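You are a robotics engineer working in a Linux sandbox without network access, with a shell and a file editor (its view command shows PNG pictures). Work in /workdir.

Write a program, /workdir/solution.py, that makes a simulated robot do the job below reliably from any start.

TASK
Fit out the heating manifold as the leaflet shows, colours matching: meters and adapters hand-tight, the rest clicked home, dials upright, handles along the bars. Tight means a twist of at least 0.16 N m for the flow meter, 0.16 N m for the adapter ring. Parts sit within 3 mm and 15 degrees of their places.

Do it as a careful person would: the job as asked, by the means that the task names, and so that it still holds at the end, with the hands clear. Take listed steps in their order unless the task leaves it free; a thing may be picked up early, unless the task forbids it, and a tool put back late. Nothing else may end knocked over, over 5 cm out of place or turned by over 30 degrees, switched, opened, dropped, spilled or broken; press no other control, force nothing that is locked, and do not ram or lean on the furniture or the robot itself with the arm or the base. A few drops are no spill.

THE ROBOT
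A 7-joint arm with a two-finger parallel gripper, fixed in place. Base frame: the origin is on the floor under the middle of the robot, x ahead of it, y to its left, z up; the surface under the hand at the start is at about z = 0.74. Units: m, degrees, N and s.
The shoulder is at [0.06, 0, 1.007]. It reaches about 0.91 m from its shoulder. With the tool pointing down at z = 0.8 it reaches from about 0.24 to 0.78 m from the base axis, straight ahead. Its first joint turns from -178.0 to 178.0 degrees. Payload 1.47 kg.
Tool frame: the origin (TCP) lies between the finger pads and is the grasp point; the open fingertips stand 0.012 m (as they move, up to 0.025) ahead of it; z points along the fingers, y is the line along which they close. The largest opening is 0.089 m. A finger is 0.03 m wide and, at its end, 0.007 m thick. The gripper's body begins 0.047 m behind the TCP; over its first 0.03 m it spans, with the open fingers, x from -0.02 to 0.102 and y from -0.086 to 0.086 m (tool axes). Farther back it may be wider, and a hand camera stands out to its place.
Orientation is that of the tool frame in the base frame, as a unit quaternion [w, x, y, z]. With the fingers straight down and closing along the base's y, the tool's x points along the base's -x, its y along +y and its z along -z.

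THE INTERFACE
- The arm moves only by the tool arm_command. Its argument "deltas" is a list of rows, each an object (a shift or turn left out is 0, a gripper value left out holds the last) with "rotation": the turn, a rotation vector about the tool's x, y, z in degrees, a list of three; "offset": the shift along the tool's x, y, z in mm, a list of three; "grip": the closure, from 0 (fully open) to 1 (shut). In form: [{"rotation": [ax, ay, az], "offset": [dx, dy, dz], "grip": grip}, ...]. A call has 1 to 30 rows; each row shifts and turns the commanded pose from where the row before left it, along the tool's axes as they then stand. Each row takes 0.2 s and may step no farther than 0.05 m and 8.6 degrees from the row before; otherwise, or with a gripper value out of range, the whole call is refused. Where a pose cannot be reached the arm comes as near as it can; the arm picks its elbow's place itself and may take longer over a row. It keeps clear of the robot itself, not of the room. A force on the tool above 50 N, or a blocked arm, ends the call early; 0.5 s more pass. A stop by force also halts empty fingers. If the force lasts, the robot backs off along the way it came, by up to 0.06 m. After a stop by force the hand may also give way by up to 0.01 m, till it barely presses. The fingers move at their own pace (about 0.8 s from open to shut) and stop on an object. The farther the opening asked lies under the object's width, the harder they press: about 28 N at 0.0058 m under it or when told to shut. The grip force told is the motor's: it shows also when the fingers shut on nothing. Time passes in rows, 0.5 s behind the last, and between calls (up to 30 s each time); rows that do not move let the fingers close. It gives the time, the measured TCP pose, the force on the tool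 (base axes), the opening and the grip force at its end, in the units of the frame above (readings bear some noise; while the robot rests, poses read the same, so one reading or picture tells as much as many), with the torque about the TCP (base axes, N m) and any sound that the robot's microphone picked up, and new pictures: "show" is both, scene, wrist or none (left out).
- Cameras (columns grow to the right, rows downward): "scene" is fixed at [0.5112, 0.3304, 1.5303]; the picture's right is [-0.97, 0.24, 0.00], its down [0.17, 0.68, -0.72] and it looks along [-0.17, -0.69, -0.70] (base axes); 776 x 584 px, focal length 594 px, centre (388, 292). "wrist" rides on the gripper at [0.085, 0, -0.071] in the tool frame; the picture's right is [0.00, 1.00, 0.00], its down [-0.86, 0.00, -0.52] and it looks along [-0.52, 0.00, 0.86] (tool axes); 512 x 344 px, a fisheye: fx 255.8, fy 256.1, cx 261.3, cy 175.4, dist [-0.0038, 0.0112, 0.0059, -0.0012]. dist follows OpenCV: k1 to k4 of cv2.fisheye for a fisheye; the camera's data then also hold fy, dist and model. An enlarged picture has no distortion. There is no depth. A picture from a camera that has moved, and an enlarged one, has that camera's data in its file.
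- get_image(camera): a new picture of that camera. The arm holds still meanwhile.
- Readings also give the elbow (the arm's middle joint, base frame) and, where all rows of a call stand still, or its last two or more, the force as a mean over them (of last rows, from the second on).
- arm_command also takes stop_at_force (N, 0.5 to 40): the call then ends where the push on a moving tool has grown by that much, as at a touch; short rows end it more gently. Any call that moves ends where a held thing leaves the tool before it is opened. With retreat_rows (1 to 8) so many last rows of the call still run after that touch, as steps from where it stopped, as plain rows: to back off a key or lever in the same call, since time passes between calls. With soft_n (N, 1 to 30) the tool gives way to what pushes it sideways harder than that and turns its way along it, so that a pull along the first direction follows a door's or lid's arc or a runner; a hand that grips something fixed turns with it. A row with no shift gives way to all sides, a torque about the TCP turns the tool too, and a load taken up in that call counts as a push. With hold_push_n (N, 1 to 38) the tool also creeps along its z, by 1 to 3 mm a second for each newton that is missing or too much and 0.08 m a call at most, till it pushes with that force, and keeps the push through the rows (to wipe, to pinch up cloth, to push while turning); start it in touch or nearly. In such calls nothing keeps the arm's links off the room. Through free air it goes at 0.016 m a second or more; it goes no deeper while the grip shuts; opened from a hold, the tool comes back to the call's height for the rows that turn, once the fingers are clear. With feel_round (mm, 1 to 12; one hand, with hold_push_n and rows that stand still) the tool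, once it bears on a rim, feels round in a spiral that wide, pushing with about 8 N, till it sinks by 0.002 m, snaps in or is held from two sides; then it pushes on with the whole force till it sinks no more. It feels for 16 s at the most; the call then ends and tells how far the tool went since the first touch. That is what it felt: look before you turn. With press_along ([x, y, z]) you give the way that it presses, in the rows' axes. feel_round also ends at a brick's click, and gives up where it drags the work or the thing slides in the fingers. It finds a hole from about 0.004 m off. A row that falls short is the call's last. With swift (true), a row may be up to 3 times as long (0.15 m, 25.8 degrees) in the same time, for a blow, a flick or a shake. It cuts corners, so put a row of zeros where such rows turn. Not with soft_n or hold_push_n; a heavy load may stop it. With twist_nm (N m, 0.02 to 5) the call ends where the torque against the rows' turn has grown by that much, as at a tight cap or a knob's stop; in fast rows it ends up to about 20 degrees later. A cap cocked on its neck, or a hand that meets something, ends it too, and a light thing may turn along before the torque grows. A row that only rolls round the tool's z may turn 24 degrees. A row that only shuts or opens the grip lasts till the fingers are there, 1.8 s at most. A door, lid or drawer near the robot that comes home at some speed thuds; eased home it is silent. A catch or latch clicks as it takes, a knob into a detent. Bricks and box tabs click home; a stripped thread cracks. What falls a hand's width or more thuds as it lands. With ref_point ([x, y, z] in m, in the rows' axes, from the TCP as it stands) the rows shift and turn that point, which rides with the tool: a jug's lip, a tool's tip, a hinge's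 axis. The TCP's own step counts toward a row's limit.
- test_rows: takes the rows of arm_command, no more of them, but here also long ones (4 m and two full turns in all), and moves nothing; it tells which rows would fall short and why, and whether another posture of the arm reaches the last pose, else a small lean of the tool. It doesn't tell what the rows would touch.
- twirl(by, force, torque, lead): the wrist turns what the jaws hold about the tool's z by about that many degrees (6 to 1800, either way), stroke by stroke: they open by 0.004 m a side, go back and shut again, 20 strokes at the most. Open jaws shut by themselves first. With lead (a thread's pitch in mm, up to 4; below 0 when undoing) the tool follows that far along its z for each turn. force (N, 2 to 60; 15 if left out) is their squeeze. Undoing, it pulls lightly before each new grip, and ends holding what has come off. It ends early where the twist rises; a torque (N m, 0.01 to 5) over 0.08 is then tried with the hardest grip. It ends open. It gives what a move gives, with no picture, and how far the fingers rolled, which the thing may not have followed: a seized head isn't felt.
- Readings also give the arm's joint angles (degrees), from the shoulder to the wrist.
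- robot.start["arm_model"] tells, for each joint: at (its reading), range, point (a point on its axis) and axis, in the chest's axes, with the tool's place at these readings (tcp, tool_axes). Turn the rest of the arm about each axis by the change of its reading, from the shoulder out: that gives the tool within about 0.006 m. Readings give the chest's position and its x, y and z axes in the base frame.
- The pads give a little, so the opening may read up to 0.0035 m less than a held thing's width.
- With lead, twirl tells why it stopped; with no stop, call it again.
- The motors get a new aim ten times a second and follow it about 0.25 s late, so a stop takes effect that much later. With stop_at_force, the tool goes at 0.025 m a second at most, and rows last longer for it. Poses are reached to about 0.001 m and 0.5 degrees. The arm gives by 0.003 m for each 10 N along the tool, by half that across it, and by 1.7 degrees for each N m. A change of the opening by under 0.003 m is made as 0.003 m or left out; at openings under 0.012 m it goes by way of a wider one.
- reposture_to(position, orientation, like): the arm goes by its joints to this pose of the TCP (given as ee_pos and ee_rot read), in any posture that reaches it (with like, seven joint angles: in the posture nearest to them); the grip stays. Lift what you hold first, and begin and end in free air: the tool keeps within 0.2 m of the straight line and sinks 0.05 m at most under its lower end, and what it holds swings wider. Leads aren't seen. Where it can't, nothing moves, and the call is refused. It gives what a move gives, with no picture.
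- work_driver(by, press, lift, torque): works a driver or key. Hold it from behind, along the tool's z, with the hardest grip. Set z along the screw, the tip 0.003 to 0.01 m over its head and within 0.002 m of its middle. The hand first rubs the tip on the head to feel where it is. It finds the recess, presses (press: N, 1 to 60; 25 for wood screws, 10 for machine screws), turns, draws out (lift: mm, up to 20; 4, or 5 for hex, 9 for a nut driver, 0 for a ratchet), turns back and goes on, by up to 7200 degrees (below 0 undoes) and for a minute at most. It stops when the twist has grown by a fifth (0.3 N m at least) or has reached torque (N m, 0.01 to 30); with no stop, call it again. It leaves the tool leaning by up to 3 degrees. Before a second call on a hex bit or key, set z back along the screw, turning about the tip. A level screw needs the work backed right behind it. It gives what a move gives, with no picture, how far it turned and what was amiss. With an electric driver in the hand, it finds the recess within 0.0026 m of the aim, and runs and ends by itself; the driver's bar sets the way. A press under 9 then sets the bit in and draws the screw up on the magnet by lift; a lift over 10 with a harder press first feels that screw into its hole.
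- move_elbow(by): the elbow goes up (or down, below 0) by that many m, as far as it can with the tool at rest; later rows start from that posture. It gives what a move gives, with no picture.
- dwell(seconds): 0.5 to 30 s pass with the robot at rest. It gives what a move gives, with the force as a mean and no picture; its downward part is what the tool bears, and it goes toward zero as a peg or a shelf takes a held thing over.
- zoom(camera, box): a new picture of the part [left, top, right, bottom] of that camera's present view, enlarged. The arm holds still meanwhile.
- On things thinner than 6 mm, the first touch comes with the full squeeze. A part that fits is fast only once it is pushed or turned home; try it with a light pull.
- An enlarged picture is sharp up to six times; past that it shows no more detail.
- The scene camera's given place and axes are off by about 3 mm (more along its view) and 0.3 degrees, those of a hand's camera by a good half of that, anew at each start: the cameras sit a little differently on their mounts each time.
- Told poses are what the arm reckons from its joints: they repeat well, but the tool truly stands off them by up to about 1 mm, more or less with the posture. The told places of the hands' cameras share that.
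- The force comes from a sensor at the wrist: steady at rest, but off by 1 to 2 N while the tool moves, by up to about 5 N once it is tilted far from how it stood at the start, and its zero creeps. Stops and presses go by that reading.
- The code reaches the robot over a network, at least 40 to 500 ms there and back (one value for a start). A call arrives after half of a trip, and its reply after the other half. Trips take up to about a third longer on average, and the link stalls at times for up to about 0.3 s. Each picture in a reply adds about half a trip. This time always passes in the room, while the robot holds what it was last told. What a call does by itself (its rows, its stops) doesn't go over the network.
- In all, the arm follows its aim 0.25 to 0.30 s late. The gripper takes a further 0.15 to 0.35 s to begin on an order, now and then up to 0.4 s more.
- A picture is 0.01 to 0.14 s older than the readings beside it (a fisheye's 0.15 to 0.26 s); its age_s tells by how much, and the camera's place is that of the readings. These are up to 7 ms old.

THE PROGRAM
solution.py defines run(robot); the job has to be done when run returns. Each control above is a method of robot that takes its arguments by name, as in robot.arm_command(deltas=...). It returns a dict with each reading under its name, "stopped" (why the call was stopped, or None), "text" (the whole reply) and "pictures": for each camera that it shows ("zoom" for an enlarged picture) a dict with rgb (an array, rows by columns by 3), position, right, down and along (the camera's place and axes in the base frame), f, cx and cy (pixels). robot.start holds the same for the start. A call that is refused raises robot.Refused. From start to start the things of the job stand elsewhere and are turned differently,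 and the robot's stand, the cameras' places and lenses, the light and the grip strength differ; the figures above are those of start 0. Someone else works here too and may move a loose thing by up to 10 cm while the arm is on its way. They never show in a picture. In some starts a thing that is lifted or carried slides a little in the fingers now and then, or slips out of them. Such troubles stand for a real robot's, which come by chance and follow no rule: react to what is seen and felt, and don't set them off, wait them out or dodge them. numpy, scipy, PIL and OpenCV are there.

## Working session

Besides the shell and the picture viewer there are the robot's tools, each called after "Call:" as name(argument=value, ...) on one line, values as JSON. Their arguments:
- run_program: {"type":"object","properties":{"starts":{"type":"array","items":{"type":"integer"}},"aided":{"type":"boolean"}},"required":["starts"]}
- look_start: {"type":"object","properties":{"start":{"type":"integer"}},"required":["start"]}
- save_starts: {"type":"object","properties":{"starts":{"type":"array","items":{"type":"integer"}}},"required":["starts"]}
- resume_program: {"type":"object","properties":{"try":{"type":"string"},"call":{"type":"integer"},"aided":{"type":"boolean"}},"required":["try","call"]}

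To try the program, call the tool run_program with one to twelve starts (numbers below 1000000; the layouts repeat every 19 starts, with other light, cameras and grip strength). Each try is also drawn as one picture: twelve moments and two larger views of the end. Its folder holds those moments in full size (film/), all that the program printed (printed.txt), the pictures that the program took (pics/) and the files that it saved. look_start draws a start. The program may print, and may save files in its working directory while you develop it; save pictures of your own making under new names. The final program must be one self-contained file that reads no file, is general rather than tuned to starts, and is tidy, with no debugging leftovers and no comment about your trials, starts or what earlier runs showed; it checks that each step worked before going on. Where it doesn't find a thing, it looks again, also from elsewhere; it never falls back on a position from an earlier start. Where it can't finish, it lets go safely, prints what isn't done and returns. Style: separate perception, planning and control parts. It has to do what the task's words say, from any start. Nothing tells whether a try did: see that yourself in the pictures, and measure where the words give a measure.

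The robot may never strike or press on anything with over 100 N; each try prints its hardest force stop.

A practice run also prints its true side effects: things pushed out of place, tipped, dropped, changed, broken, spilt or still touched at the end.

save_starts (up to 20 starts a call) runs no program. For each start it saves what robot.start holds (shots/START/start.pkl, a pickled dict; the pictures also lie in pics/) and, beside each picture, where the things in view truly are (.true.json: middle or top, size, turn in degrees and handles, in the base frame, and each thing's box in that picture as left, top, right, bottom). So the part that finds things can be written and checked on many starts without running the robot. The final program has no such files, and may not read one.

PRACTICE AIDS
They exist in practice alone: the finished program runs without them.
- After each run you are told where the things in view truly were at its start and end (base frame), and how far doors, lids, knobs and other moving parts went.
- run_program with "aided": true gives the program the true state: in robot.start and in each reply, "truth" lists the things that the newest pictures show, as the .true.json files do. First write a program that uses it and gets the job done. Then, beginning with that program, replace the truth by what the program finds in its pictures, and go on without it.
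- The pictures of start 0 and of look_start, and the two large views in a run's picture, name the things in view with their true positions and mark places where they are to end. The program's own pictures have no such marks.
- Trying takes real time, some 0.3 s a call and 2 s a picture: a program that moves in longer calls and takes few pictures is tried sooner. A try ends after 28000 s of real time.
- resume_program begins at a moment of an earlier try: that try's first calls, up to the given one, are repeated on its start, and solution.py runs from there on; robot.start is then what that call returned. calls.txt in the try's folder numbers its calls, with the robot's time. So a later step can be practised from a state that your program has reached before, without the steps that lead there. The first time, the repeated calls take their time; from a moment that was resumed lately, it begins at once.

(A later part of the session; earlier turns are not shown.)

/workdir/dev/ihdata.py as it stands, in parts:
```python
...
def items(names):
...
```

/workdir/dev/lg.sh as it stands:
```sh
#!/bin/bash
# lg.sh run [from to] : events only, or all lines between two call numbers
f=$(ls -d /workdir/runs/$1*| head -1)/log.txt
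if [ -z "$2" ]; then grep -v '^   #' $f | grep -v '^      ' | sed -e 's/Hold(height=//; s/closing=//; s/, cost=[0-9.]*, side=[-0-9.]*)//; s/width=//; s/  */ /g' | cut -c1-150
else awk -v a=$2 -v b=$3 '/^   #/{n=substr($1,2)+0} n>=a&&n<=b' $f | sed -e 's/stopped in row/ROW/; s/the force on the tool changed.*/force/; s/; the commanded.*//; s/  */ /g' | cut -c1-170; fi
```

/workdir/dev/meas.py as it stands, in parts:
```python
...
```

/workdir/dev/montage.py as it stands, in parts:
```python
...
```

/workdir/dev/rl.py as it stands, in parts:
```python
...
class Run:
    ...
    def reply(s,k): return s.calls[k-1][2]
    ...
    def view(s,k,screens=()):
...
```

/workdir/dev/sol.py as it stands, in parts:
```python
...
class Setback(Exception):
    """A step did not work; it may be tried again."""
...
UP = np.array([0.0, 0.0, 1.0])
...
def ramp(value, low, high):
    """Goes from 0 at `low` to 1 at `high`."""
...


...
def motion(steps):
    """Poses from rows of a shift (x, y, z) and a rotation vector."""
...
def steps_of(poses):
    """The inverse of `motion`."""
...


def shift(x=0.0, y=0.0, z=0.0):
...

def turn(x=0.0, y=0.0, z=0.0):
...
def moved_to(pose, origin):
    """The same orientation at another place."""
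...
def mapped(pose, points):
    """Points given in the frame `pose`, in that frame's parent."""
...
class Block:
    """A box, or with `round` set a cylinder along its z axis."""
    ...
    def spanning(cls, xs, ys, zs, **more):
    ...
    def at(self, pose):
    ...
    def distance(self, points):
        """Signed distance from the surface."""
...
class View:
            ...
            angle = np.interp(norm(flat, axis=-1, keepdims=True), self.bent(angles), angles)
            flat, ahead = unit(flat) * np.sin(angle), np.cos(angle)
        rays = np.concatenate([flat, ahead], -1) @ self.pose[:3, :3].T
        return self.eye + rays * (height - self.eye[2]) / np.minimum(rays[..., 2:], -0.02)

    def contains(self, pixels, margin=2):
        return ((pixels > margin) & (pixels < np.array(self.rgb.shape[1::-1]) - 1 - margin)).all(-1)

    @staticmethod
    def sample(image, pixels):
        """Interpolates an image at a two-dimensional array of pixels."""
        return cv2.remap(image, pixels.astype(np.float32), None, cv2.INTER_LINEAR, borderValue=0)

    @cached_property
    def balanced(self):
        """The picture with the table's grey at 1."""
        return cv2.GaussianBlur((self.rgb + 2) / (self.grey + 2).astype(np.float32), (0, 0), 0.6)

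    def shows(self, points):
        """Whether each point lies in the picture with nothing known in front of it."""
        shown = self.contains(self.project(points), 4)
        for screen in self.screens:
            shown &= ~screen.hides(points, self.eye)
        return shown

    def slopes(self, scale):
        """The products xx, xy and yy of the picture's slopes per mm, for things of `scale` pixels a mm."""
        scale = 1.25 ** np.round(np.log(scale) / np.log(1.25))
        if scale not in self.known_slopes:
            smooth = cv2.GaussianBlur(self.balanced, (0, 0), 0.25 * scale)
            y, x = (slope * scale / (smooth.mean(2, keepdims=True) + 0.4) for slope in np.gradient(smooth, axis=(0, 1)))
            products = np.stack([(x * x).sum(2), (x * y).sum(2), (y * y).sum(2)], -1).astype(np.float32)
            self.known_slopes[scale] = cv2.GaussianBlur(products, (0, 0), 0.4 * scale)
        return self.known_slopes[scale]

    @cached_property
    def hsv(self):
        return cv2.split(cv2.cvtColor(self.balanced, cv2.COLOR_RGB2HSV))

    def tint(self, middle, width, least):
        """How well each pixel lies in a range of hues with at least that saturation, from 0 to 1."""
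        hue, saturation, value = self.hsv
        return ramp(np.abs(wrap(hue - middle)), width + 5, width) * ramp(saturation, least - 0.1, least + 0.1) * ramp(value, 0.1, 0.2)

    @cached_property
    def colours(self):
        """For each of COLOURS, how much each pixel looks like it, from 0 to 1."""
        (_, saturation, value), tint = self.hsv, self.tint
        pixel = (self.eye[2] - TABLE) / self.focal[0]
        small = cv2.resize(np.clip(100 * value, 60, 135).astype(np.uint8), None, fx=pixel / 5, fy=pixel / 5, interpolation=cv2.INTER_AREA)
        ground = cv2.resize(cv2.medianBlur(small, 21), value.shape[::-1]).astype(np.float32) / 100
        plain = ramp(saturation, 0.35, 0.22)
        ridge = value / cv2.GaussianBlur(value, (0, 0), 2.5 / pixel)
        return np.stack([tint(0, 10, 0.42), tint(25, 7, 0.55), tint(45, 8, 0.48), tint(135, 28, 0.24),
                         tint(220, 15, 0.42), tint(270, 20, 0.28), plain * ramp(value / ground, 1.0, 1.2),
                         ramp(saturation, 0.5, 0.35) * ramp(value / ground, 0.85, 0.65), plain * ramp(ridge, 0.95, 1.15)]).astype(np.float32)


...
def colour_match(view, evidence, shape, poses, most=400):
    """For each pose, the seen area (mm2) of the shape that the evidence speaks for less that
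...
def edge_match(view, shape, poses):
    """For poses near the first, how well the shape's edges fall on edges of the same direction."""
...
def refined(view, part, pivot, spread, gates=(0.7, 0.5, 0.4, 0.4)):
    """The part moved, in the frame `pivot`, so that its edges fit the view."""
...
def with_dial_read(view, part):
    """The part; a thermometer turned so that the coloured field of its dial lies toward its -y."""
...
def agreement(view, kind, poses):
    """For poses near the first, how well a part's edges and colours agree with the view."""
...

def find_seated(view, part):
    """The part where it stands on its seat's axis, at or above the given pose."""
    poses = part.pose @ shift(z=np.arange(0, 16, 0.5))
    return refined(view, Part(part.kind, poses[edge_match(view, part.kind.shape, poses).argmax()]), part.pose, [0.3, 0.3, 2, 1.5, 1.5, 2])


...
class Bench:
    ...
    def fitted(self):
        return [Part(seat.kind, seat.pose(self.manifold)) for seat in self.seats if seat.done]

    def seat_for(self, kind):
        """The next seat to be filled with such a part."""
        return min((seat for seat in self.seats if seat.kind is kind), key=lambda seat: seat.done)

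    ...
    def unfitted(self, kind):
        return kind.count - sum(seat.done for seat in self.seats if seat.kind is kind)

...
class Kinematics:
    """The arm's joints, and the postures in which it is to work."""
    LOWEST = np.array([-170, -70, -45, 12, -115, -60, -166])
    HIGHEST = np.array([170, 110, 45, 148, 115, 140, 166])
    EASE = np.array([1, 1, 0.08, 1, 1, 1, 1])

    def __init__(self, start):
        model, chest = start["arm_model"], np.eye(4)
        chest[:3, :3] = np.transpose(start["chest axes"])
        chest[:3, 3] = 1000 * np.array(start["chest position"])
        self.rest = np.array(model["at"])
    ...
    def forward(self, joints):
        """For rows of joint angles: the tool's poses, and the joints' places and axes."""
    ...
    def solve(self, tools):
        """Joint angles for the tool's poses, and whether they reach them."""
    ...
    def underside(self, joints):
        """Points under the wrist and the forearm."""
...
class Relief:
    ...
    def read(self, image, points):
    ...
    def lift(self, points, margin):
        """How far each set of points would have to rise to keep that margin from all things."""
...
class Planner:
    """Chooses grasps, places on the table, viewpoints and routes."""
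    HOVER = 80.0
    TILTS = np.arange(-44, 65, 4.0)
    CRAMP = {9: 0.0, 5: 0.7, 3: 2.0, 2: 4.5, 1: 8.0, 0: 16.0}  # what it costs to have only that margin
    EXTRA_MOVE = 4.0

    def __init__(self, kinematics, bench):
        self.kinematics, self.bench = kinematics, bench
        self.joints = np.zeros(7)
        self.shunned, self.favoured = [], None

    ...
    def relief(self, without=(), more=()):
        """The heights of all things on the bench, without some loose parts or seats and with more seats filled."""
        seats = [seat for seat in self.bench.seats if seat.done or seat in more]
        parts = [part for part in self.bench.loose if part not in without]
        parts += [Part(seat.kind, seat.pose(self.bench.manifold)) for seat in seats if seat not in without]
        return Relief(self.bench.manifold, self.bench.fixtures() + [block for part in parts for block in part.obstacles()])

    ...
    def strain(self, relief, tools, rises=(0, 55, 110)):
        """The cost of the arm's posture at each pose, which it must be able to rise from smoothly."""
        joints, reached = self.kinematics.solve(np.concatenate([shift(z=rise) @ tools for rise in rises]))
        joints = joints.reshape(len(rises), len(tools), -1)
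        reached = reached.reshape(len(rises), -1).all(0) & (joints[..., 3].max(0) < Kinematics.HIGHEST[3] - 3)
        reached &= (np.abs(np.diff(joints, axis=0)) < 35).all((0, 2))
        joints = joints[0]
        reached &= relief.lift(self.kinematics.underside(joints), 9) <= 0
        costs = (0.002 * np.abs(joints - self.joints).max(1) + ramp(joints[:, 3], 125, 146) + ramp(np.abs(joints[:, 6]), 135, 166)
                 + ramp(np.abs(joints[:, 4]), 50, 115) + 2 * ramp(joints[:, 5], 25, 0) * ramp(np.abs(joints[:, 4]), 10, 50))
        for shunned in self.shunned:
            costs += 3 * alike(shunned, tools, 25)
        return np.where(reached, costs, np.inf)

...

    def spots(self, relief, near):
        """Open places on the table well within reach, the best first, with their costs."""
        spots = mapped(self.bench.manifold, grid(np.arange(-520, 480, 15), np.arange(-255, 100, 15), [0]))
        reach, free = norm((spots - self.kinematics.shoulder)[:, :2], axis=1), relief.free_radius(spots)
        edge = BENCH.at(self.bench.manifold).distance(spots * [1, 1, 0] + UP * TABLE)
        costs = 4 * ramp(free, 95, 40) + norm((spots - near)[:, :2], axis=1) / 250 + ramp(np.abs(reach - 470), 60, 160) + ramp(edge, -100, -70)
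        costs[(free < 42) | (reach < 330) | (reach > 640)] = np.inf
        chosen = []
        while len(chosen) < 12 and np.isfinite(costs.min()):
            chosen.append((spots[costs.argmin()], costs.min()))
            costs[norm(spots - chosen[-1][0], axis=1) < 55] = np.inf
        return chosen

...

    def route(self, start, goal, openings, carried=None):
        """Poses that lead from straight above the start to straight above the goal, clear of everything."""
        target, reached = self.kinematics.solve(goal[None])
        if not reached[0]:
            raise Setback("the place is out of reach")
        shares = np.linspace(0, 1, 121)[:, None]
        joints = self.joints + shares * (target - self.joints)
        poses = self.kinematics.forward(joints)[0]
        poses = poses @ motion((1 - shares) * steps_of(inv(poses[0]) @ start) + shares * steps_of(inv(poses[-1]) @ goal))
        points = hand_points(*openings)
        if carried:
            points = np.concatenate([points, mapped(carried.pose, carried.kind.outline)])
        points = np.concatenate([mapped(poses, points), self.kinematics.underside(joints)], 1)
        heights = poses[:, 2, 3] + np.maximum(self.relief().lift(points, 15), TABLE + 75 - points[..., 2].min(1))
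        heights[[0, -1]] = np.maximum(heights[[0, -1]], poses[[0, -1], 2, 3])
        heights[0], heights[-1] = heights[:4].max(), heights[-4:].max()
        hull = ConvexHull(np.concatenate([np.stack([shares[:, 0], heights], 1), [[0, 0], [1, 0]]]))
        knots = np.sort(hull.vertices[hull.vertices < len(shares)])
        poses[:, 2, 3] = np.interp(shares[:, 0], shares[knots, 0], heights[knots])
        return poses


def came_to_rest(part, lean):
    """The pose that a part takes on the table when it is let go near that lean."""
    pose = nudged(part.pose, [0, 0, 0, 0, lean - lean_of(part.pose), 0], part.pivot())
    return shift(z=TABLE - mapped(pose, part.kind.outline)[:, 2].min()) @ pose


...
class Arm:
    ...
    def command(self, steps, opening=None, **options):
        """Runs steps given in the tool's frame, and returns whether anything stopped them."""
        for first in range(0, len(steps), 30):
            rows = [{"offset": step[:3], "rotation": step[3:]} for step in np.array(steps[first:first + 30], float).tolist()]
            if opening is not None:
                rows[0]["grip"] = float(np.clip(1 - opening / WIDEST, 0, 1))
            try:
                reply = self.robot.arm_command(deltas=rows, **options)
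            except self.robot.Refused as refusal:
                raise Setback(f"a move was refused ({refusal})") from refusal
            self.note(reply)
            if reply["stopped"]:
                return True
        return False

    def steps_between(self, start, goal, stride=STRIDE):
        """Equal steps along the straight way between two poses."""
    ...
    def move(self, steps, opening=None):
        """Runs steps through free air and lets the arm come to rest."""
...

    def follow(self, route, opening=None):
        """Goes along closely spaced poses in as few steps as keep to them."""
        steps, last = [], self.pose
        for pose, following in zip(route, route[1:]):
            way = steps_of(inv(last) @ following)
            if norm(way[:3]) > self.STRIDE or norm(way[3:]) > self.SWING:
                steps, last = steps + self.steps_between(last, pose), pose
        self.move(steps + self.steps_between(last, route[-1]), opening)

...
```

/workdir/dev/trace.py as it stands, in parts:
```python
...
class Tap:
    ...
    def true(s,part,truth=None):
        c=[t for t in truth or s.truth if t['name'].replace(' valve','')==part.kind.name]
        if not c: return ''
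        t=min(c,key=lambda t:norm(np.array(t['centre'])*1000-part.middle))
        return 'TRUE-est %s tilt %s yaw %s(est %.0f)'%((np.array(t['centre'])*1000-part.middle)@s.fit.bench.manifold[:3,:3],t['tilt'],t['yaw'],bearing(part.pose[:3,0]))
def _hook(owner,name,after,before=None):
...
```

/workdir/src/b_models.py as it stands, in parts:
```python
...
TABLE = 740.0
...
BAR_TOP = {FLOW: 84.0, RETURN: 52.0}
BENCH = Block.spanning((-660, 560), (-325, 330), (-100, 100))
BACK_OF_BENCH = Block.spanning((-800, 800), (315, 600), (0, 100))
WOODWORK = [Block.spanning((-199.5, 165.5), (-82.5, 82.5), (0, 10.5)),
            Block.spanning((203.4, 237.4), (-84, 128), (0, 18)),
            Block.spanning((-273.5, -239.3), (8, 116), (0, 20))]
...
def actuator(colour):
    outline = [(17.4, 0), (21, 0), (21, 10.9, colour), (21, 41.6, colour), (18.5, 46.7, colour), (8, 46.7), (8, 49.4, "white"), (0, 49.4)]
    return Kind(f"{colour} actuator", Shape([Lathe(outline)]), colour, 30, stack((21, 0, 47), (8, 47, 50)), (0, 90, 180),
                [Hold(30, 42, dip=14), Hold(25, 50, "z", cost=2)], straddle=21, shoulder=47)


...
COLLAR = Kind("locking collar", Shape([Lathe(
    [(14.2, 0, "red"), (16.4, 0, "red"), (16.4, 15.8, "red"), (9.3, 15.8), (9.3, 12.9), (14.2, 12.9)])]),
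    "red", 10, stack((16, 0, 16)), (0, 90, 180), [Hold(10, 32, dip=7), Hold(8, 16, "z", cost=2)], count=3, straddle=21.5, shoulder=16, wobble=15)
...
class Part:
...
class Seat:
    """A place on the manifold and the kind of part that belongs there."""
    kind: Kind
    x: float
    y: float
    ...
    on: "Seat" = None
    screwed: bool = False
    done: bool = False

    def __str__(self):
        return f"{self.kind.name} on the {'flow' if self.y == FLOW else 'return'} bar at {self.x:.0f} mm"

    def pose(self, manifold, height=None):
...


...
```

View /workdir/view/m.png

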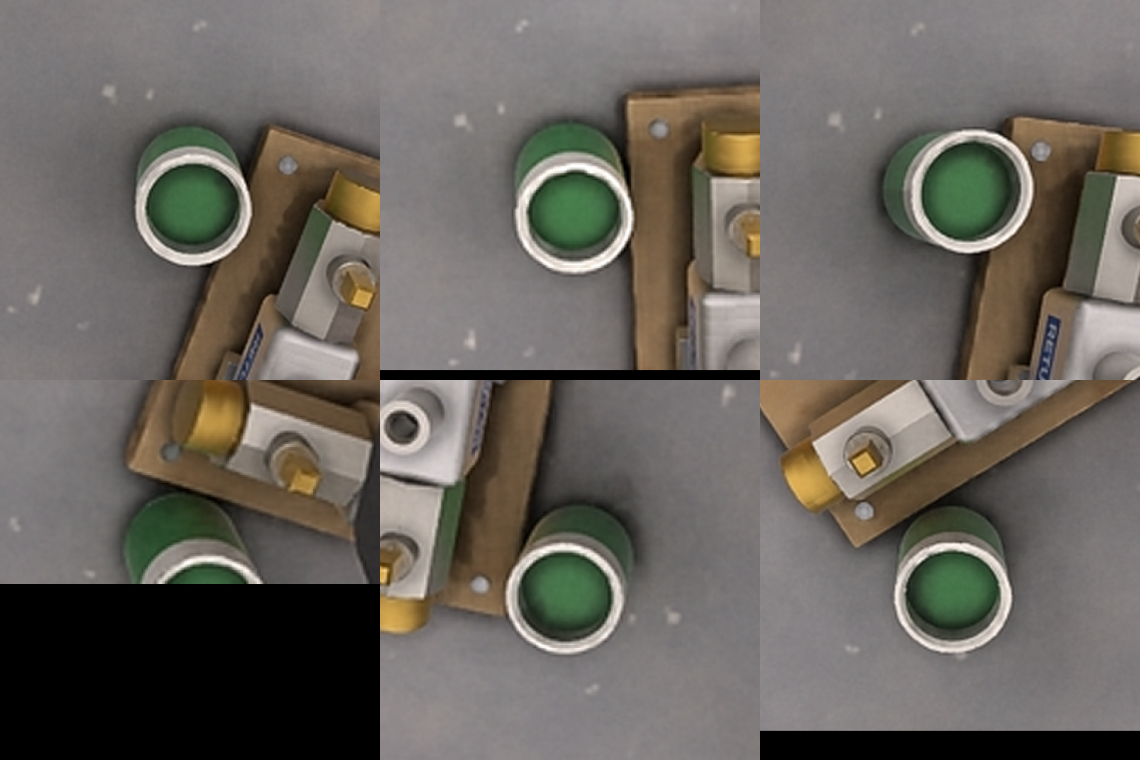

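```bash
cd /workdir/dev; ls; for s in 0 1 5 7 11 12 13 15 16; do echo "== $s"; ./lg.sh 018_start$s | awk '/SEAT .*thermo/{c=1} /SEAT .*handle/{c=0} c' | grep -E 'inserted|inhand  ?m|SLID|push' | sed -e 's/TRUE-est//; s/call.*//; s/lean [0-9]*//' | tr '\n' '|' | cut -c1-700; echo; done
```

```text
acc.py
am.py
build.py
cal.pkl
coarse.py
data.py
e1.py
e2.py
e3.py
e4.py
e5.py
e6.py
e7.py
e8.py
e9.py
fitman.py
geo.py
ihdata.py
layouts.py
lg.sh
lib0.py
lim.py
meas.py
montage.py
rl.py
sol.py
survey.py
t_cal.py
t_close.py
t_col.py
t_det.py
t_drop.py
t_fit.py
t_gal.py
t_ih.py
t_plan.py
t_post.py
t_slid.py
t_slid2.py
t_why.py
trace.py
worlds.pkl
x1.py
== 0
 inhand m1.00   [ 0.3 0.6 -0.4] tilt 0 yaw -135.0(est -135) | inserted -0.2 over rest  [0.2 0.6 0.1] tilt 1 yaw -141.0(est -135)| push 10 clicked 23 N| inhand m1.00   [ 0.3 -0.8 0.3] tilt 0 yaw -135.0(est -135) | inserted 0.1 over rest  [-0.4 -0.5 -0.2] tilt 1 yaw -136.0(est -135)| push 10 clicked 23 N|

== 1
 inhand m1.00   [-0.1 1. 0.1] tilt 0 yaw -152.0(est -152) | inhand m1.00   [0.2 1.3 0.2] tilt 5 yaw -85.0(est -90) | inserted 0.1 over rest  [0.3 0.4 0.9] tilt 4 yaw -81.0(est -90)| push 10 clicked 17 N| inhand m1.00   [ 0.1 -0.2 0.4] tilt 1 yaw -90.0(est -90) | inserted 0.4 over rest  [ 0.5 -0.4 -0.5] tilt 2 yaw -86.0(est -90)| push 10 clicked 23 N|

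== 5
 inhand m1.00   [0.5 0. 0.5] tilt 0 yaw -89.0(est -90) | inserted -0.0 over rest  [-0.2 0. -0.1] tilt 0 yaw -92.0(est -90)| push 10 clicked 23 N| inhand m1.00   [0.1 0.2 0.6] tilt 0 yaw -90.0(est -90) | inserted -0.4 over rest  [-0.6 0.1 0.2] tilt 0 yaw -91.0(est -90)| push 10 clicked 17 N|

== 7
 inhand m1.00   [-0.6 0.4 0.2] tilt 0 yaw -90.0(est -90) | inserted 0.4 over rest  [-0.9 0.7 0.7] tilt 3 yaw -93.0(est -90)| push 10 clicked 27 N| inhand m1.00   [0.8 0.6 0.5] tilt 0 yaw -90.0(est -90) | inserted -0.4 over rest  [0. 0.4 0.4] tilt 1 yaw -95.0(est -90)| push 10 clicked 23 N|

== 11
 inhand m1.00   [0.3 0.5 0.1] tilt 0 yaw 34.0(est 34) | inhand m1.00   [-1.4 -0.9 0.3] tilt 0 yaw -90.0(est -90) | inserted 0.4 over rest  [-1.2 -0.7 -0.2] tilt 0 yaw -86.0(est -90)| push 10 clicked 28 N| inhand m1.00   [ 0.3 -0.8 0.8] tilt 2 yaw -133.0(est -133) | inhand m1.00   [ 1. 0. -0.1] tilt 0 yaw -90.0(est -90) | inserted -0.0 over rest  [0.4 0.4 0.2] tilt 1 yaw -89.0(est -90)| push 10 clicked 23 N|

== 12
 inhand m1.00   [0. 0.8 0.5] tilt 0 yaw -122.0(est -122) | inhand m1.00   [-0.2 -1.1 0.3] tilt 0 yaw -90.0(est -90) | inserted -0.5 over rest  [-0.4 -0.4 0.5] tilt 0 yaw -88.0(est -90)| push 10 clicked 18 N| inhand m1.00   [-0.8 0.3 -0.7] tilt 1 yaw 122.0(est 122) | inhand m1.00   [-0.2 -0.3 0.2] tilt 0 yaw -90.0(est -90) | inserted -0.3 over rest  [ 0.1 -0.3 0.2] tilt 1 yaw -94.0(est -90)| push 10 clicked 23 N|

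== 13
 inhand m1.00   [1.3 0.2 0.4] tilt 0 yaw 156.0(est 156) | inhand m1.00   [ 0.3 -0.1 0.1] tilt 0 yaw -90.0(est -90) | inserted -0.7 over rest  [ 0.2 -0.8 0.7] tilt 1 yaw -87.0(est -90)| push 10 clicked 18 N| inhand m1.00   [ 1.3 -0.2 -0. ] tilt 0 yaw -92.0(est -92) | inhand m1.00   [ 0.7 -0.4 -0.4] tilt 0 yaw -90.0(est -90) | inserted -0.6 over rest  [0.8 0.3 0.5] tilt 1 yaw -90.0(est -90)| push 10 clicked 23 N|

== 15
 inhand m1.00   [-0.3 1.3 -0.1] tilt 0 yaw -89.0(est -90) | inserted 0.7 over rest  [0.4 0.8 0.4] tilt 1 yaw -91.0(est -90)| push 10 clicked 28 N| inhand m1.00   [-0.2 0.2 0.5] tilt 0 yaw -89.0(est -90) | inserted -0.0 over rest  [-0.3 0.6 0.1] tilt 4 yaw -87.0(est -90)| push 10 clicked 28 N|

== 16
 inhand m1.00   [-0.9 0.1 0.3] tilt 0 yaw -179.0(est -179) | inhand m1.00   [-0.1 -0.6 -0.2] tilt 0 yaw -90.0(est -90) | inserted -0.4 over rest  [-0.1 -0.7 0.3] tilt 0 yaw -92.0(est -90)| push 10 clicked 18 N| inhand m1.00   [-0.6 -0.4 0.7] tilt 0 yaw 31.0(est 30) | inhand m1.00   [ 0.4 0.7 -0.4] tilt 0 yaw -90.0(est -90) | inserted 1.7 over rest  [0.5 0.1 0.3] tilt 0 yaw -95.0(est -90)| push 10 clicked 28 N|
```

```bash
cd /workdir/dev; for s in 0 1 5 7 11 12 13 15 16; do ./lg.sh 018_start$s | awk '/^SEAT/{n=$2" "$3} /FEEL/{printf "%s:%s ", n, $3}'; echo; done; ./lg.sh 018_start12 | grep -A12 'SEAT red thermo' | grep -n 'call' | head -3; grep -n 'FEEL' -B4 -A4 ../runs/018_start12/log.txt | tail -20 | cut -c1-230
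```

```text
locking collar:134.5 adapter ring:61.6 adapter ring:62.0 adapter ring:61.6 orange actuator:68.7 air vent:89.2 red thermometer:98.7 blue thermometer:66.5 red handle:97.9 
flow meter:99.4 locking collar:104.7 purple actuator:65.8 air vent:93.2 red thermometer:102.5 blue thermometer:66.9 red handle:98.9 
adapter ring:61.4 red thermometer:98.4 blue thermometer:68.3 blue handle:63.4 
flow meter:93.5 flow meter:93.0 locking collar:134.6 adapter ring:61.4 adapter ring:61.5 orange actuator:69.3 purple actuator:69.1 red thermometer:99.1 blue thermometer:68.4 blue handle:66.6 
locking collar:135.1 locking collar:135.6 adapter ring:62.0 adapter ring:60.9 air vent:93.2 red thermometer:100.7 blue thermometer:69.6 red handle:100.2 
flow meter:93.5 locking collar:134.7 locking collar:133.9 adapter ring:61.6 green actuator:70.1 red thermometer:98.1 blue thermometer:66.3 
flow meter:92.8 locking collar:133.8 adapter ring:61.6 adapter ring:61.0 air vent:93.0 red thermometer:98.0 blue thermometer:67.2 red handle:98.6 blue handle:67.1 
flow meter:92.7 adapter ring:61.6 air vent:93.1 red thermometer:101.2 blue thermometer:69.3 red handle:99.5 blue handle:67.4 
flow meter:93.1 flow meter:93.1 flow meter:93.0 locking collar:134.4 locking collar:134.0 locking collar:134.3 adapter ring:61.2 adapter ring:61.5 red thermometer:98.1 blue thermometer:69.3 blue handle:67.1 
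1:SEAT red thermometer on the flow bar at -112 mm call 723 t 1375.2
3: inhand first [-0.3 0.5 0. 0. 0. 0. ] m0.92 lean 0 TRUE-est [-0.8 0.1 0. ] tilt 0 yaw -72.0(est -72) call 732
4: took 26, 38, 'across', dip=7 tilt 4 lean 0 cost 2.5 open 54 call 732
--
932-   refit [0. 0. 0.]
933-   #756 t1432  n=2 [-112.3   44.1  174.9] F [-1.   1.  -0.3] Mz 0.01 w37.2 j7 72  
934-   #757 t1434  stop_=5 n=7 [-112.2   44.8  149. ] F [-0.8  0.3 -0.2] Mz 0.01 w37.2 j7 71  
935-   #758 t1436  stop_=3 n=11 [-111.7   45.3  141.6] F [-0.1  0.2  0. ] Mz 0.01 w37.2 j7 71  stopped in row 8: the force on the tool changed by as much as was asked; the commanded pose now lies on the ro
936:  FEEL at 98.1
937-   #759 t1439  hold_=8 feel_=3 n=5 [-111.8   45.   135. ] F [-1.6 -0.6  4.2] Mz 0.02 w37.2 j7 71  stopped in row 5: it sank and bears again, or is held from two sides; the commanded pose is now the measured o
938-   #760 t1441  hold_=1 soft_=3 n=5 [-111.8   45.   135. ] F [-1.3  0.1  1.2] Mz 0.02 w37.2 j7 71  
939-  inserted -0.5 over rest TRUE-est [-0.4 -0.4  0.5] tilt 0 yaw -88.0(est -90)
940-   #761 t1442  hold_=10 soft_=3 n=5 [-111.8   45.1  134.7] F [-4.2 -0.6  7.9] Mz 0.02 w37.2 j7 71  
--
988-   refit [ 0.2 -0.3  0. ]
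989-   #799 t1509  n=2 [-111.4  -46.4  143. ] F [-0.8  0.8 -0.3] Mz 0.02 w38.0 j7 -82  
990-   #800 t1511  stop_=5 n=7 [-111.5  -45.4  116.8] F [-0.4  0.4 -0.4] Mz 0.02 w38.0 j7 -81  
991-   #801 t1513  stop_=3 n=11 [-112.2  -45.   110. ] F [-0.2  1.  -0.9] Mz 0.01 w38.0 j7 -81  stopped in row 7: the force on the tool changed by as much as was asked; the commanded pose now lies on the ro
992:  FEEL at 66.3
993-   #802 t1518  hold_=8 feel_=3 n=5 [-112.1  -44.5  103.4] F [-3.1  0.7  6.2] Mz 0.03 w38.0 j7 -81  stopped in row 5: it sank and bears again, or is held from two sides; the commanded pose is now the measured o
994-   #803 t1520  hold_=1 soft_=3 n=5 [-112.1  -44.5  103.4] F [-1.2  0.6  1. ] Mz 0.02 w38.0 j7 -81  
995-  inserted -0.3 over rest TRUE-est [ 0.1 -0.3  0.2] tilt 1 yaw -94.0(est -90)
996-   #804 t1521  hold_=10 soft_=3 n=5 [-112.1  -44.8  102.9] F [-3.3 -0.2  8.1] Mz 0.03 w38.0 j7 -81  
```

```bash
cd /workdir/dev; python3 - <<'E'
from rl import *
import re
for d in sorted(glob.glob('/workdir/runs/01[78]_*')):
    R=Run(os.path.basename(d)) if not d.endswith('start1') else Run('018_start1')
    out=[(k,re.sub(r'\(1 is at the shoulder\)|row \d+:? ?','',v)[:70]) for k,(n,kw,r) in enumerate(R.calls,1) if isinstance(r,dict) for a,v in r.items() if 'reach' in a]
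    print(os.path.basename(d),len(out),out[:3])
E
sed -n 1,60p t_plan.py | head -50; cat t_det.py | head -40
```

```text
017_start2 0 []
017_start3 0 []
017_start4 1 [(721, '(the arm is stretched; short by 0.013 m and 0.0 degrees)')]
017_start6 0 []
017_start8 0 []
017_start9 0 []
018_start0 0 []
018_start1 8 [(505, '(joint 4 at its end ; short by 0.038 m and 2.0 degrees)'), (506, '(the arm is stretched; short by 0.008 m and 0.0 degrees)'), (507, '(the arm is stretched; short by 0.005 m and 0.0 degrees)')]
018_start10 0 []
018_start11 0 []
018_start12 0 []
018_start13 0 []
018_start14 0 []
018_start15 0 []
018_start16 6 [(66, '(joint 1 at its end ; short by 0.006 m and 5.0 degrees)'), (67, '(joint 1 at its end ; short by 0.008 m and 0.0 degrees)'), (68, '(joint 1 at its end ; short by 0.005 m and 1.0 degrees)')]
018_start17 2 [(24, '(the arm is stretched; short by 0.031 m and 3.0 degrees)'), (25, '(the arm is stretched; short by 0.016 m and 0.0 degrees)')]
018_start5 0 []
018_start7 0 []
import sys; sys.path.insert(0,'/workdir/dev')
from t_det import *
import re
def world(i):
    P=survey(i)['pics']; M,m,g=cal[i]; b=Bench(M)
    b.leaflet=find_leaflet(View(P[8],m,g,screens(P[8],M,m,None)[:13]),M)
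    for k in (3,5,7): b.take_in(View(P[k],m,g,screens(P[k],M,m,b.leaflet)))
    return b
if __name__=='__main__':
  try: W=pickle.load(open('dev/worlds.pkl','rb'))
  except Exception: W={}
  for i in map(int,sys.argv[1:]):
    if i not in W:
        b=world(i); W[i]=(b.manifold,b.leaflet,[(p.kind.name,p.pose,p.match) for p in b.loose]); pickle.dump(W,open('dev/worlds.pkl','wb'))
    b=Bench(W[i][0]); b.leaflet=W[i][1]; b.loose=[Part([k for k in KINDS if k.name==n][0],p,m) for n,p,m in W[i][2]]
    kin=Kinematics(pickle.load(open('shots/%d/start.pkl'%i,'rb'))); pl=Planner(kin,b); t=time.time(); msg=[]
    for seat in seats_in_order(['green','orange','purple']):
        if not b.of_kind(seat.kind): continue
        part=b.of_kind(seat.kind)[0]; s=seat.kind.name[-7:]
        for n in range(5):
            g=pl.move_for(part,seat)
            if g is None: s+=' NONE@%s h%.0f'%(mapped(inv(b.manifold),part.middle).astype(int),bearing((inv(b.manifold)@part.pose)[:3,2])); ff=b.fitted; b.fitted=[]; g=pl.move_for(part,seat); s+=' early:%s'%(g and round(g.cost,1)); b.fitted=ff; b.loose.remove(part); break
            b.loose.remove(part)
            if g.lean is None:
                if g.cost>2.5: s+=' fit%.1f'%g.cost
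                break
            tool=pl.placing(g.carried,g.hold.width,g.lean,seat,part.middle)
            tl=lambda T: np.degrees(np.arcsin(T[2,0]))
            s+=' %s%d>%d(%.0f>%.0f c%.1f)'%(g.hold.closing[0],g.hold.width,g.lean,tl(g.tool),tl(tool),g.cost)
            part=Part(part.kind,tool@g.carried.pose); part.pose=came_to_rest(part,g.lean); b.loose.append(part)
        if seat.screwed and i==0: s+=' sweep %s'%(pl.sweep(seat,seat.kind.holds[0].width+7),)
        b.fitted.append(Part(seat.kind,seat.pose(b.manifold)))
        if len(s)>7 and ('NONE' in s or s.count('>')>4 or any(float(c)>17 for c in re.findall(r'(?:c|fit)([0-9.]+)',s)) or 'fit' in s): msg.append(s)
    print(i,'%.0fs'%(time.time()-t),' | '.join(msg))
import sys; sys.path.insert(0,'/workdir/dev')
from meas import *
import json
def truth(i):
    T={}
    for p in survey(i)['pics']:
        for t in p['truth'] or []: T[(t['name'],tuple(t['centre']))]=t
    T=list(T.values())
    for f in glob.glob('/workdir/shots/%d/pics/*.true.json'%i):
        for t in json.load(open(f))['things']:
            if not any(t['name']==u['name'] and norm(np.subtract(t['centre'],u['centre']))<0.004 for u in T): T.append(t)
    return T
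def screens(p,M,m,L):
    tool=View(p).told@inv(LENS)
    return [b.at(tool) for b in finger_blocks(p['width']*1000)+HAND_BODY[:1]]+[b.at(M) for b in PIPEWORK]+([SHEET.at(L).grown(6)] if L is not None else [])
if __name__=='__main__':
  out=[]; good={}; 
  for i in map(int,sys.argv[1:]):
    P=survey(i)['pics']; M,m,g=cal[i]; T=truth(i)
    L=find_leaflet(View(P[8],m,g,screens(P[8],M,m,None)[:13]),M); msg=[]; t=time.time()
    for k in (3,5,7):
        v=View(P[k],m,g,screens(P[k],M,m,L)); F=PartFinder(v,M); parts=F.parts()
        for p,sh in parts:
            if sh<0.6: continue
            n=p.kind.name.replace(' handle',' valve handle'); c=[(norm(np.array(t['centre'])*1000-p.middle),t) for t in T if t['name']==n]
            d,tt=min(c,key=lambda a:a[0]) if c else (99,None)
            if d==99 and n[0]=='b': continue
            if d>4.5 or abs(lean_of(p.pose)-tt['tilt'])>12: msg.append('%d:%s d%.0f l%.0f m%.2f s%.2f'%(k,p.kind.name,d,lean_of(p.pose),p.match,sh))
            else: good.setdefault(p.kind.name,[]).append((d,p.match,wrap(bearing(p.pose[:3,0])-tt['yaw'])))
        for tt in T:
            kind=[q for q in KINDS if q.name==tt['name'].replace(' valve','')]
            if not kind: continue
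            c=np.array(tt['centre'])*1000; pp=Part(kind[0],shift(c[0],c[1],TABLE)@kind[0].resting(0))
            if F.judge(pp)[2]>0.9 and not any(norm(p.middle-c)<15 for p,_ in parts): msg.append('%d:MISS %s @%s'%(k,tt['name'],v.project(c).astype(int)))
        im=cv2.resize(v.rgb.astype(np.uint8)[:,:,::-1],None,fx=1.1,fy=1.1)
        for p,sh in parts: im=overlay(v,p.kind.shape,p.pose,1.1,im)
        im=(im*(0.5+0.5*cv2.resize(F.open,im.shape[1::-1]))[...,None]).astype(np.uint8); out.append(im)
    print(i,'%.0fs'%(time.time()-t),'; '.join(msg))
  for n,a in good.items(): a=np.array(a); print(n,len(a),'err %.1f'%a[:,0].mean(),'match',np.percentile(a[:,1],[0,10,50]),np.round(a[:8,2]) if 'thermo' in n else '')
  montage(out[:6],'view/m.png',3)
```

```bash
cd /workdir; cp -r src src_v2; python3 - <<'E'
import re
def sub(f,a,b,n=1):
    s=open(f).read(); assert s.count(a)>=1,(f,a); assert n!=1 or s.count(a)==1,(f,a,s.count(a)); open(f,'w').write(s.replace(a,b))
B,C,D,E,F=['src/'+n+'.py' for n in('b_models','c_perception','d_planning','e_control','f_job')]
sub(B,'''    outline = [(17.4, 0), (21, 0), (21, 10.9, colour), (21, 41.6, colour), (18.5, 46.7, colour), (8, 46.7), (8, 49.4, "white"), (0, 49.4)]''',
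'''    outline = [(0, 10.9, colour), (17.4, 10.9), (17.4, 0, "white"), (21, 0), (21, 10.9, colour), (21, 41.6, colour),
               (18.5, 46.7, colour), (8, 46.7), (8, 49.4, "white"), (0, 49.4)]''')
sub(B,'(9.3, 15.8), (9.3, 12.9), (14.2, 12.9)]','(9.3, 15.8), (9.3, 12.9, "red"), (14.2, 12.9)]')
sub(B,'BENCH = Block.spanning((-660, 560), (-325, 330), (-100, 100))','BENCH = Block.spanning((-660, 560), (-325, 330), (-300, 300))')
sub(B,'''    screwed: bool = False
    done: bool = False
''','''    screwed: bool = False
    filled: bool = False  # a part stands on it,
    done: bool = False    # ... and is fast
''')
# perception
sub(C,'''def find_seated(view, part):
    """The part where it stands on its seat's axis, at or above the given pose."""
    poses = part.pose @ shift(z=np.arange(0, 16, 0.5))
    return refined(view, Part(part.kind, poses[edge_match(view, part.kind.shape, poses).argmax()]), part.pose, [0.3, 0.3, 2, 1.5, 1.5, 2])
''','''def find_seated(view, seat, manifold):
    """The part that stands on a seat's axis, or None."""
    guesses = []
    for facing in range(0, 180, 10) if seat.kind.shape.blocks else [0]:
        poses = seat.pose(manifold, np.arange(seat.home, seat.mouth + 2, 0.5)) @ turn(z=facing)
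        scores = agreement(view, seat.kind, poses)
        guesses.append((scores.max(), poses[scores.argmax()]))
    _, pose = max(guesses, key=lambda guess: guess[0])
    part = refined(view, Part(seat.kind, pose), pose, [0.5, 0.5, 1, 3, 3, 3])
    (area,), (whole,) = colour_match(view, view.colours, seat.kind.shape, part.pose[None])
    return with_dial_read(view, part) if part.match > 0.55 and area > 0.4 * whole else None
''')
sub(C,'for seat in self.seats if seat.done]','for seat in self.seats if seat.filled]')
sub(C,'key=lambda seat: seat.done)','key=lambda seat: seat.filled)')
sub(C,'sum(seat.done for seat in self.seats if seat.kind is kind)','sum(seat.filled for seat in self.seats if seat.kind is kind)')
# planning
sub(D,'-45, 12, -115','-45, 29, -115')
sub(D,'if seat.done or seat in more]','if seat.filled or seat in more]')
sub(D,'''    HOVER = 80.0
''','''    HOVER, CARRY = 80.0, 28.0  # how high over the table the empty hand and a carried part are kept
''')
sub(D,'''        costs = (0.002 * np.abs(joints - self.joints).max(1) + ramp(joints[:, 3], 125, 146) + ramp(np.abs(joints[:, 6]), 135, 166)
                 + ramp(np.abs(joints[:, 4]), 50, 115) + 2 * ramp(joints[:, 5], 25, 0) * ramp(np.abs(joints[:, 4]), 10, 50))
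''','''        elbow, forearm, wrist, roll = joints[:, 3], np.abs(joints[:, 4]), joints[:, 5], np.abs(joints[:, 6])
        costs = (0.002 * np.abs(joints - self.joints).max(1) + ramp(elbow, 125, 146) + ramp(elbow, 50, 30) + ramp(roll, 135, 166)
                 + ramp(forearm, 50, 115) + 2 * ramp(wrist, 25, 0) * ramp(forearm, 10, 50))
''')
sub(D,'''    def spots(self, relief, near):''','''    def hazard(self, points):
        """How readily a part that falls at each point ends over the edge, among the pipes or out of reach."""
        level = mapped(inv(self.bench.manifold), points) * [1, 1, 0]
        reach = norm((points - self.kinematics.shoulder)[:, :2], axis=1)
        return 2.5 * ramp(BENCH.distance(level), -170, -60) + 2 * ramp(WOODWORK[0].distance(level), 40, 0) + 2 * ramp(reach, 640, 760)

    def spots(self, relief, near):''')
sub(D,'''        edge = BENCH.at(self.bench.manifold).distance(spots * [1, 1, 0] + UP * TABLE)
        costs = 4 * ramp(free, 95, 40) + norm((spots - near)[:, :2], axis=1) / 250 + ramp(np.abs(reach - 470), 60, 160) + ramp(edge, -100, -70)
''','''        costs = 4 * ramp(free, 95, 40) + norm((spots - near)[:, :2], axis=1) / 250 + ramp(np.abs(reach - 470), 60, 160) + self.hazard(spots)
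''')
s=open(D).read(); a=s.index('    def route(self'); b=s.index('def came_to_rest')
s=s[:a]+'''    @staticmethod
    def raised(relief, poses, points, floor, slope):
        """The poses at the least heights that keep their points clear, with no steeper slopes between them."""
        points = mapped(poses, points)
        needed = poses[:, 2, 3] + np.maximum(relief.lift(points, 15), TABLE + floor - points[..., 2].min(1))
        needed[[0, -1]] = np.maximum(needed[[0, -1]], poses[[0, -1], 2, 3])
        way = np.append(0, np.cumsum(norm(np.diff(points[:, ::20, :2], axis=0), axis=2).max(1)))
        heights = (needed - slope * np.maximum(np.abs(way[:, None] - way) - 15, 0)).max(1)
        return shift(z=heights - poses[:, 2, 3]) @ poses

    def risk(self, poses, carried):
        """The harm to be feared from a part's falling somewhere on the way."""
        places = mapped(poses, carried.middle)
        lengths = norm(steps_of(inv(poses[:-1]) @ poses[1:]) * [1, 1, 1, 2, 2, 2], axis=1)
        return lengths @ ((0.5 + self.hazard(places)) * (40 + places[:, 2] - TABLE))[1:]

    def passable(self, poses):
        joints, reached = self.kinematics.solve(poses[::5])
        return reached.all() and np.abs(np.diff(joints, axis=0)).max() < 40

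    def route(self, start, goal, points, carried=None):
        """Poses that lead from straight above the start to straight above the goal and keep the tool's points clear.

        A part is carried low, and the way on which its fall would do the least harm."""
        target, reached = self.kinematics.solve(goal[None])
        if not reached[0]:
            raise Setback("the place is out of reach")
        shares = np.linspace(0, 1, 121)[:, None]
        joints = self.joints + shares * (target - self.joints)
        arc = self.kinematics.forward(joints)[0]
        points = np.concatenate([np.tile(points, (len(arc), 1, 1)), mapped(inv(arc), self.kinematics.underside(joints))], 1)
        arc = arc @ motion((1 - shares) * steps_of(inv(arc[0]) @ start) + shares * steps_of(inv(arc[-1]) @ goal))
        chord = (goal - start)[:3, 3]
        bows = [moved_to(arc, start[:3, 3] + shares * (chord + (1 - shares) * bow * np.cross(UP, chord))) for bow in (0, 0.6, -0.6, 1.2, -1.2)]
        relief = self.relief()
        ways = (self.raised(relief, way, points, *((self.CARRY, 1) if carried else (self.HOVER, 0.3))) for way in [arc] + bows)
        if carried:
            ways = sorted(ways, key=lambda way: self.risk(way, carried))
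        return next(filter(self.passable, ways), self.raised(relief, arc, points, self.HOVER, 0.3))

    def swing_room(self, joints, points):
        """How far the tool has to rise before the arm can go to these joint angles."""
        poses = self.kinematics.forward(np.linspace(self.joints, joints, 15))[0]
        return self.relief().lift(mapped(poses, points), 15).max() + 12


'''+s[b:]
open(D,'w').write(s)
# control
sub(E,'''            if reply["stopped"]:
''','''            if reply["stopped"] or first + 30 < len(steps) and any("out of reach" in key for key in reply):
''')
sub(E,'def follow(self, route, opening=None):','def follow(self, route, opening=None, stride=STRIDE):')
sub(E,'''            if norm(way[:3]) > self.STRIDE or norm(way[3:]) > self.SWING:
                steps, last = steps + self.steps_between(last, pose), pose
        self.move(steps + self.steps_between(last, route[-1]), opening)''','''            if norm(way[:3]) > stride or norm(way[3:]) > self.SWING:
                steps, last = steps + self.steps_between(last, pose, stride), pose
        self.move(steps + self.steps_between(last, route[-1], stride), opening)''')
E
grep -n "done" src/*.py | grep -v '^src/f_job'
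```

```text
src/b_models.py:209:    done: bool = False    # ... and is fast
src/d_planning.py:146:        """Shuns a pose from now on if what is done with it fails."""
```

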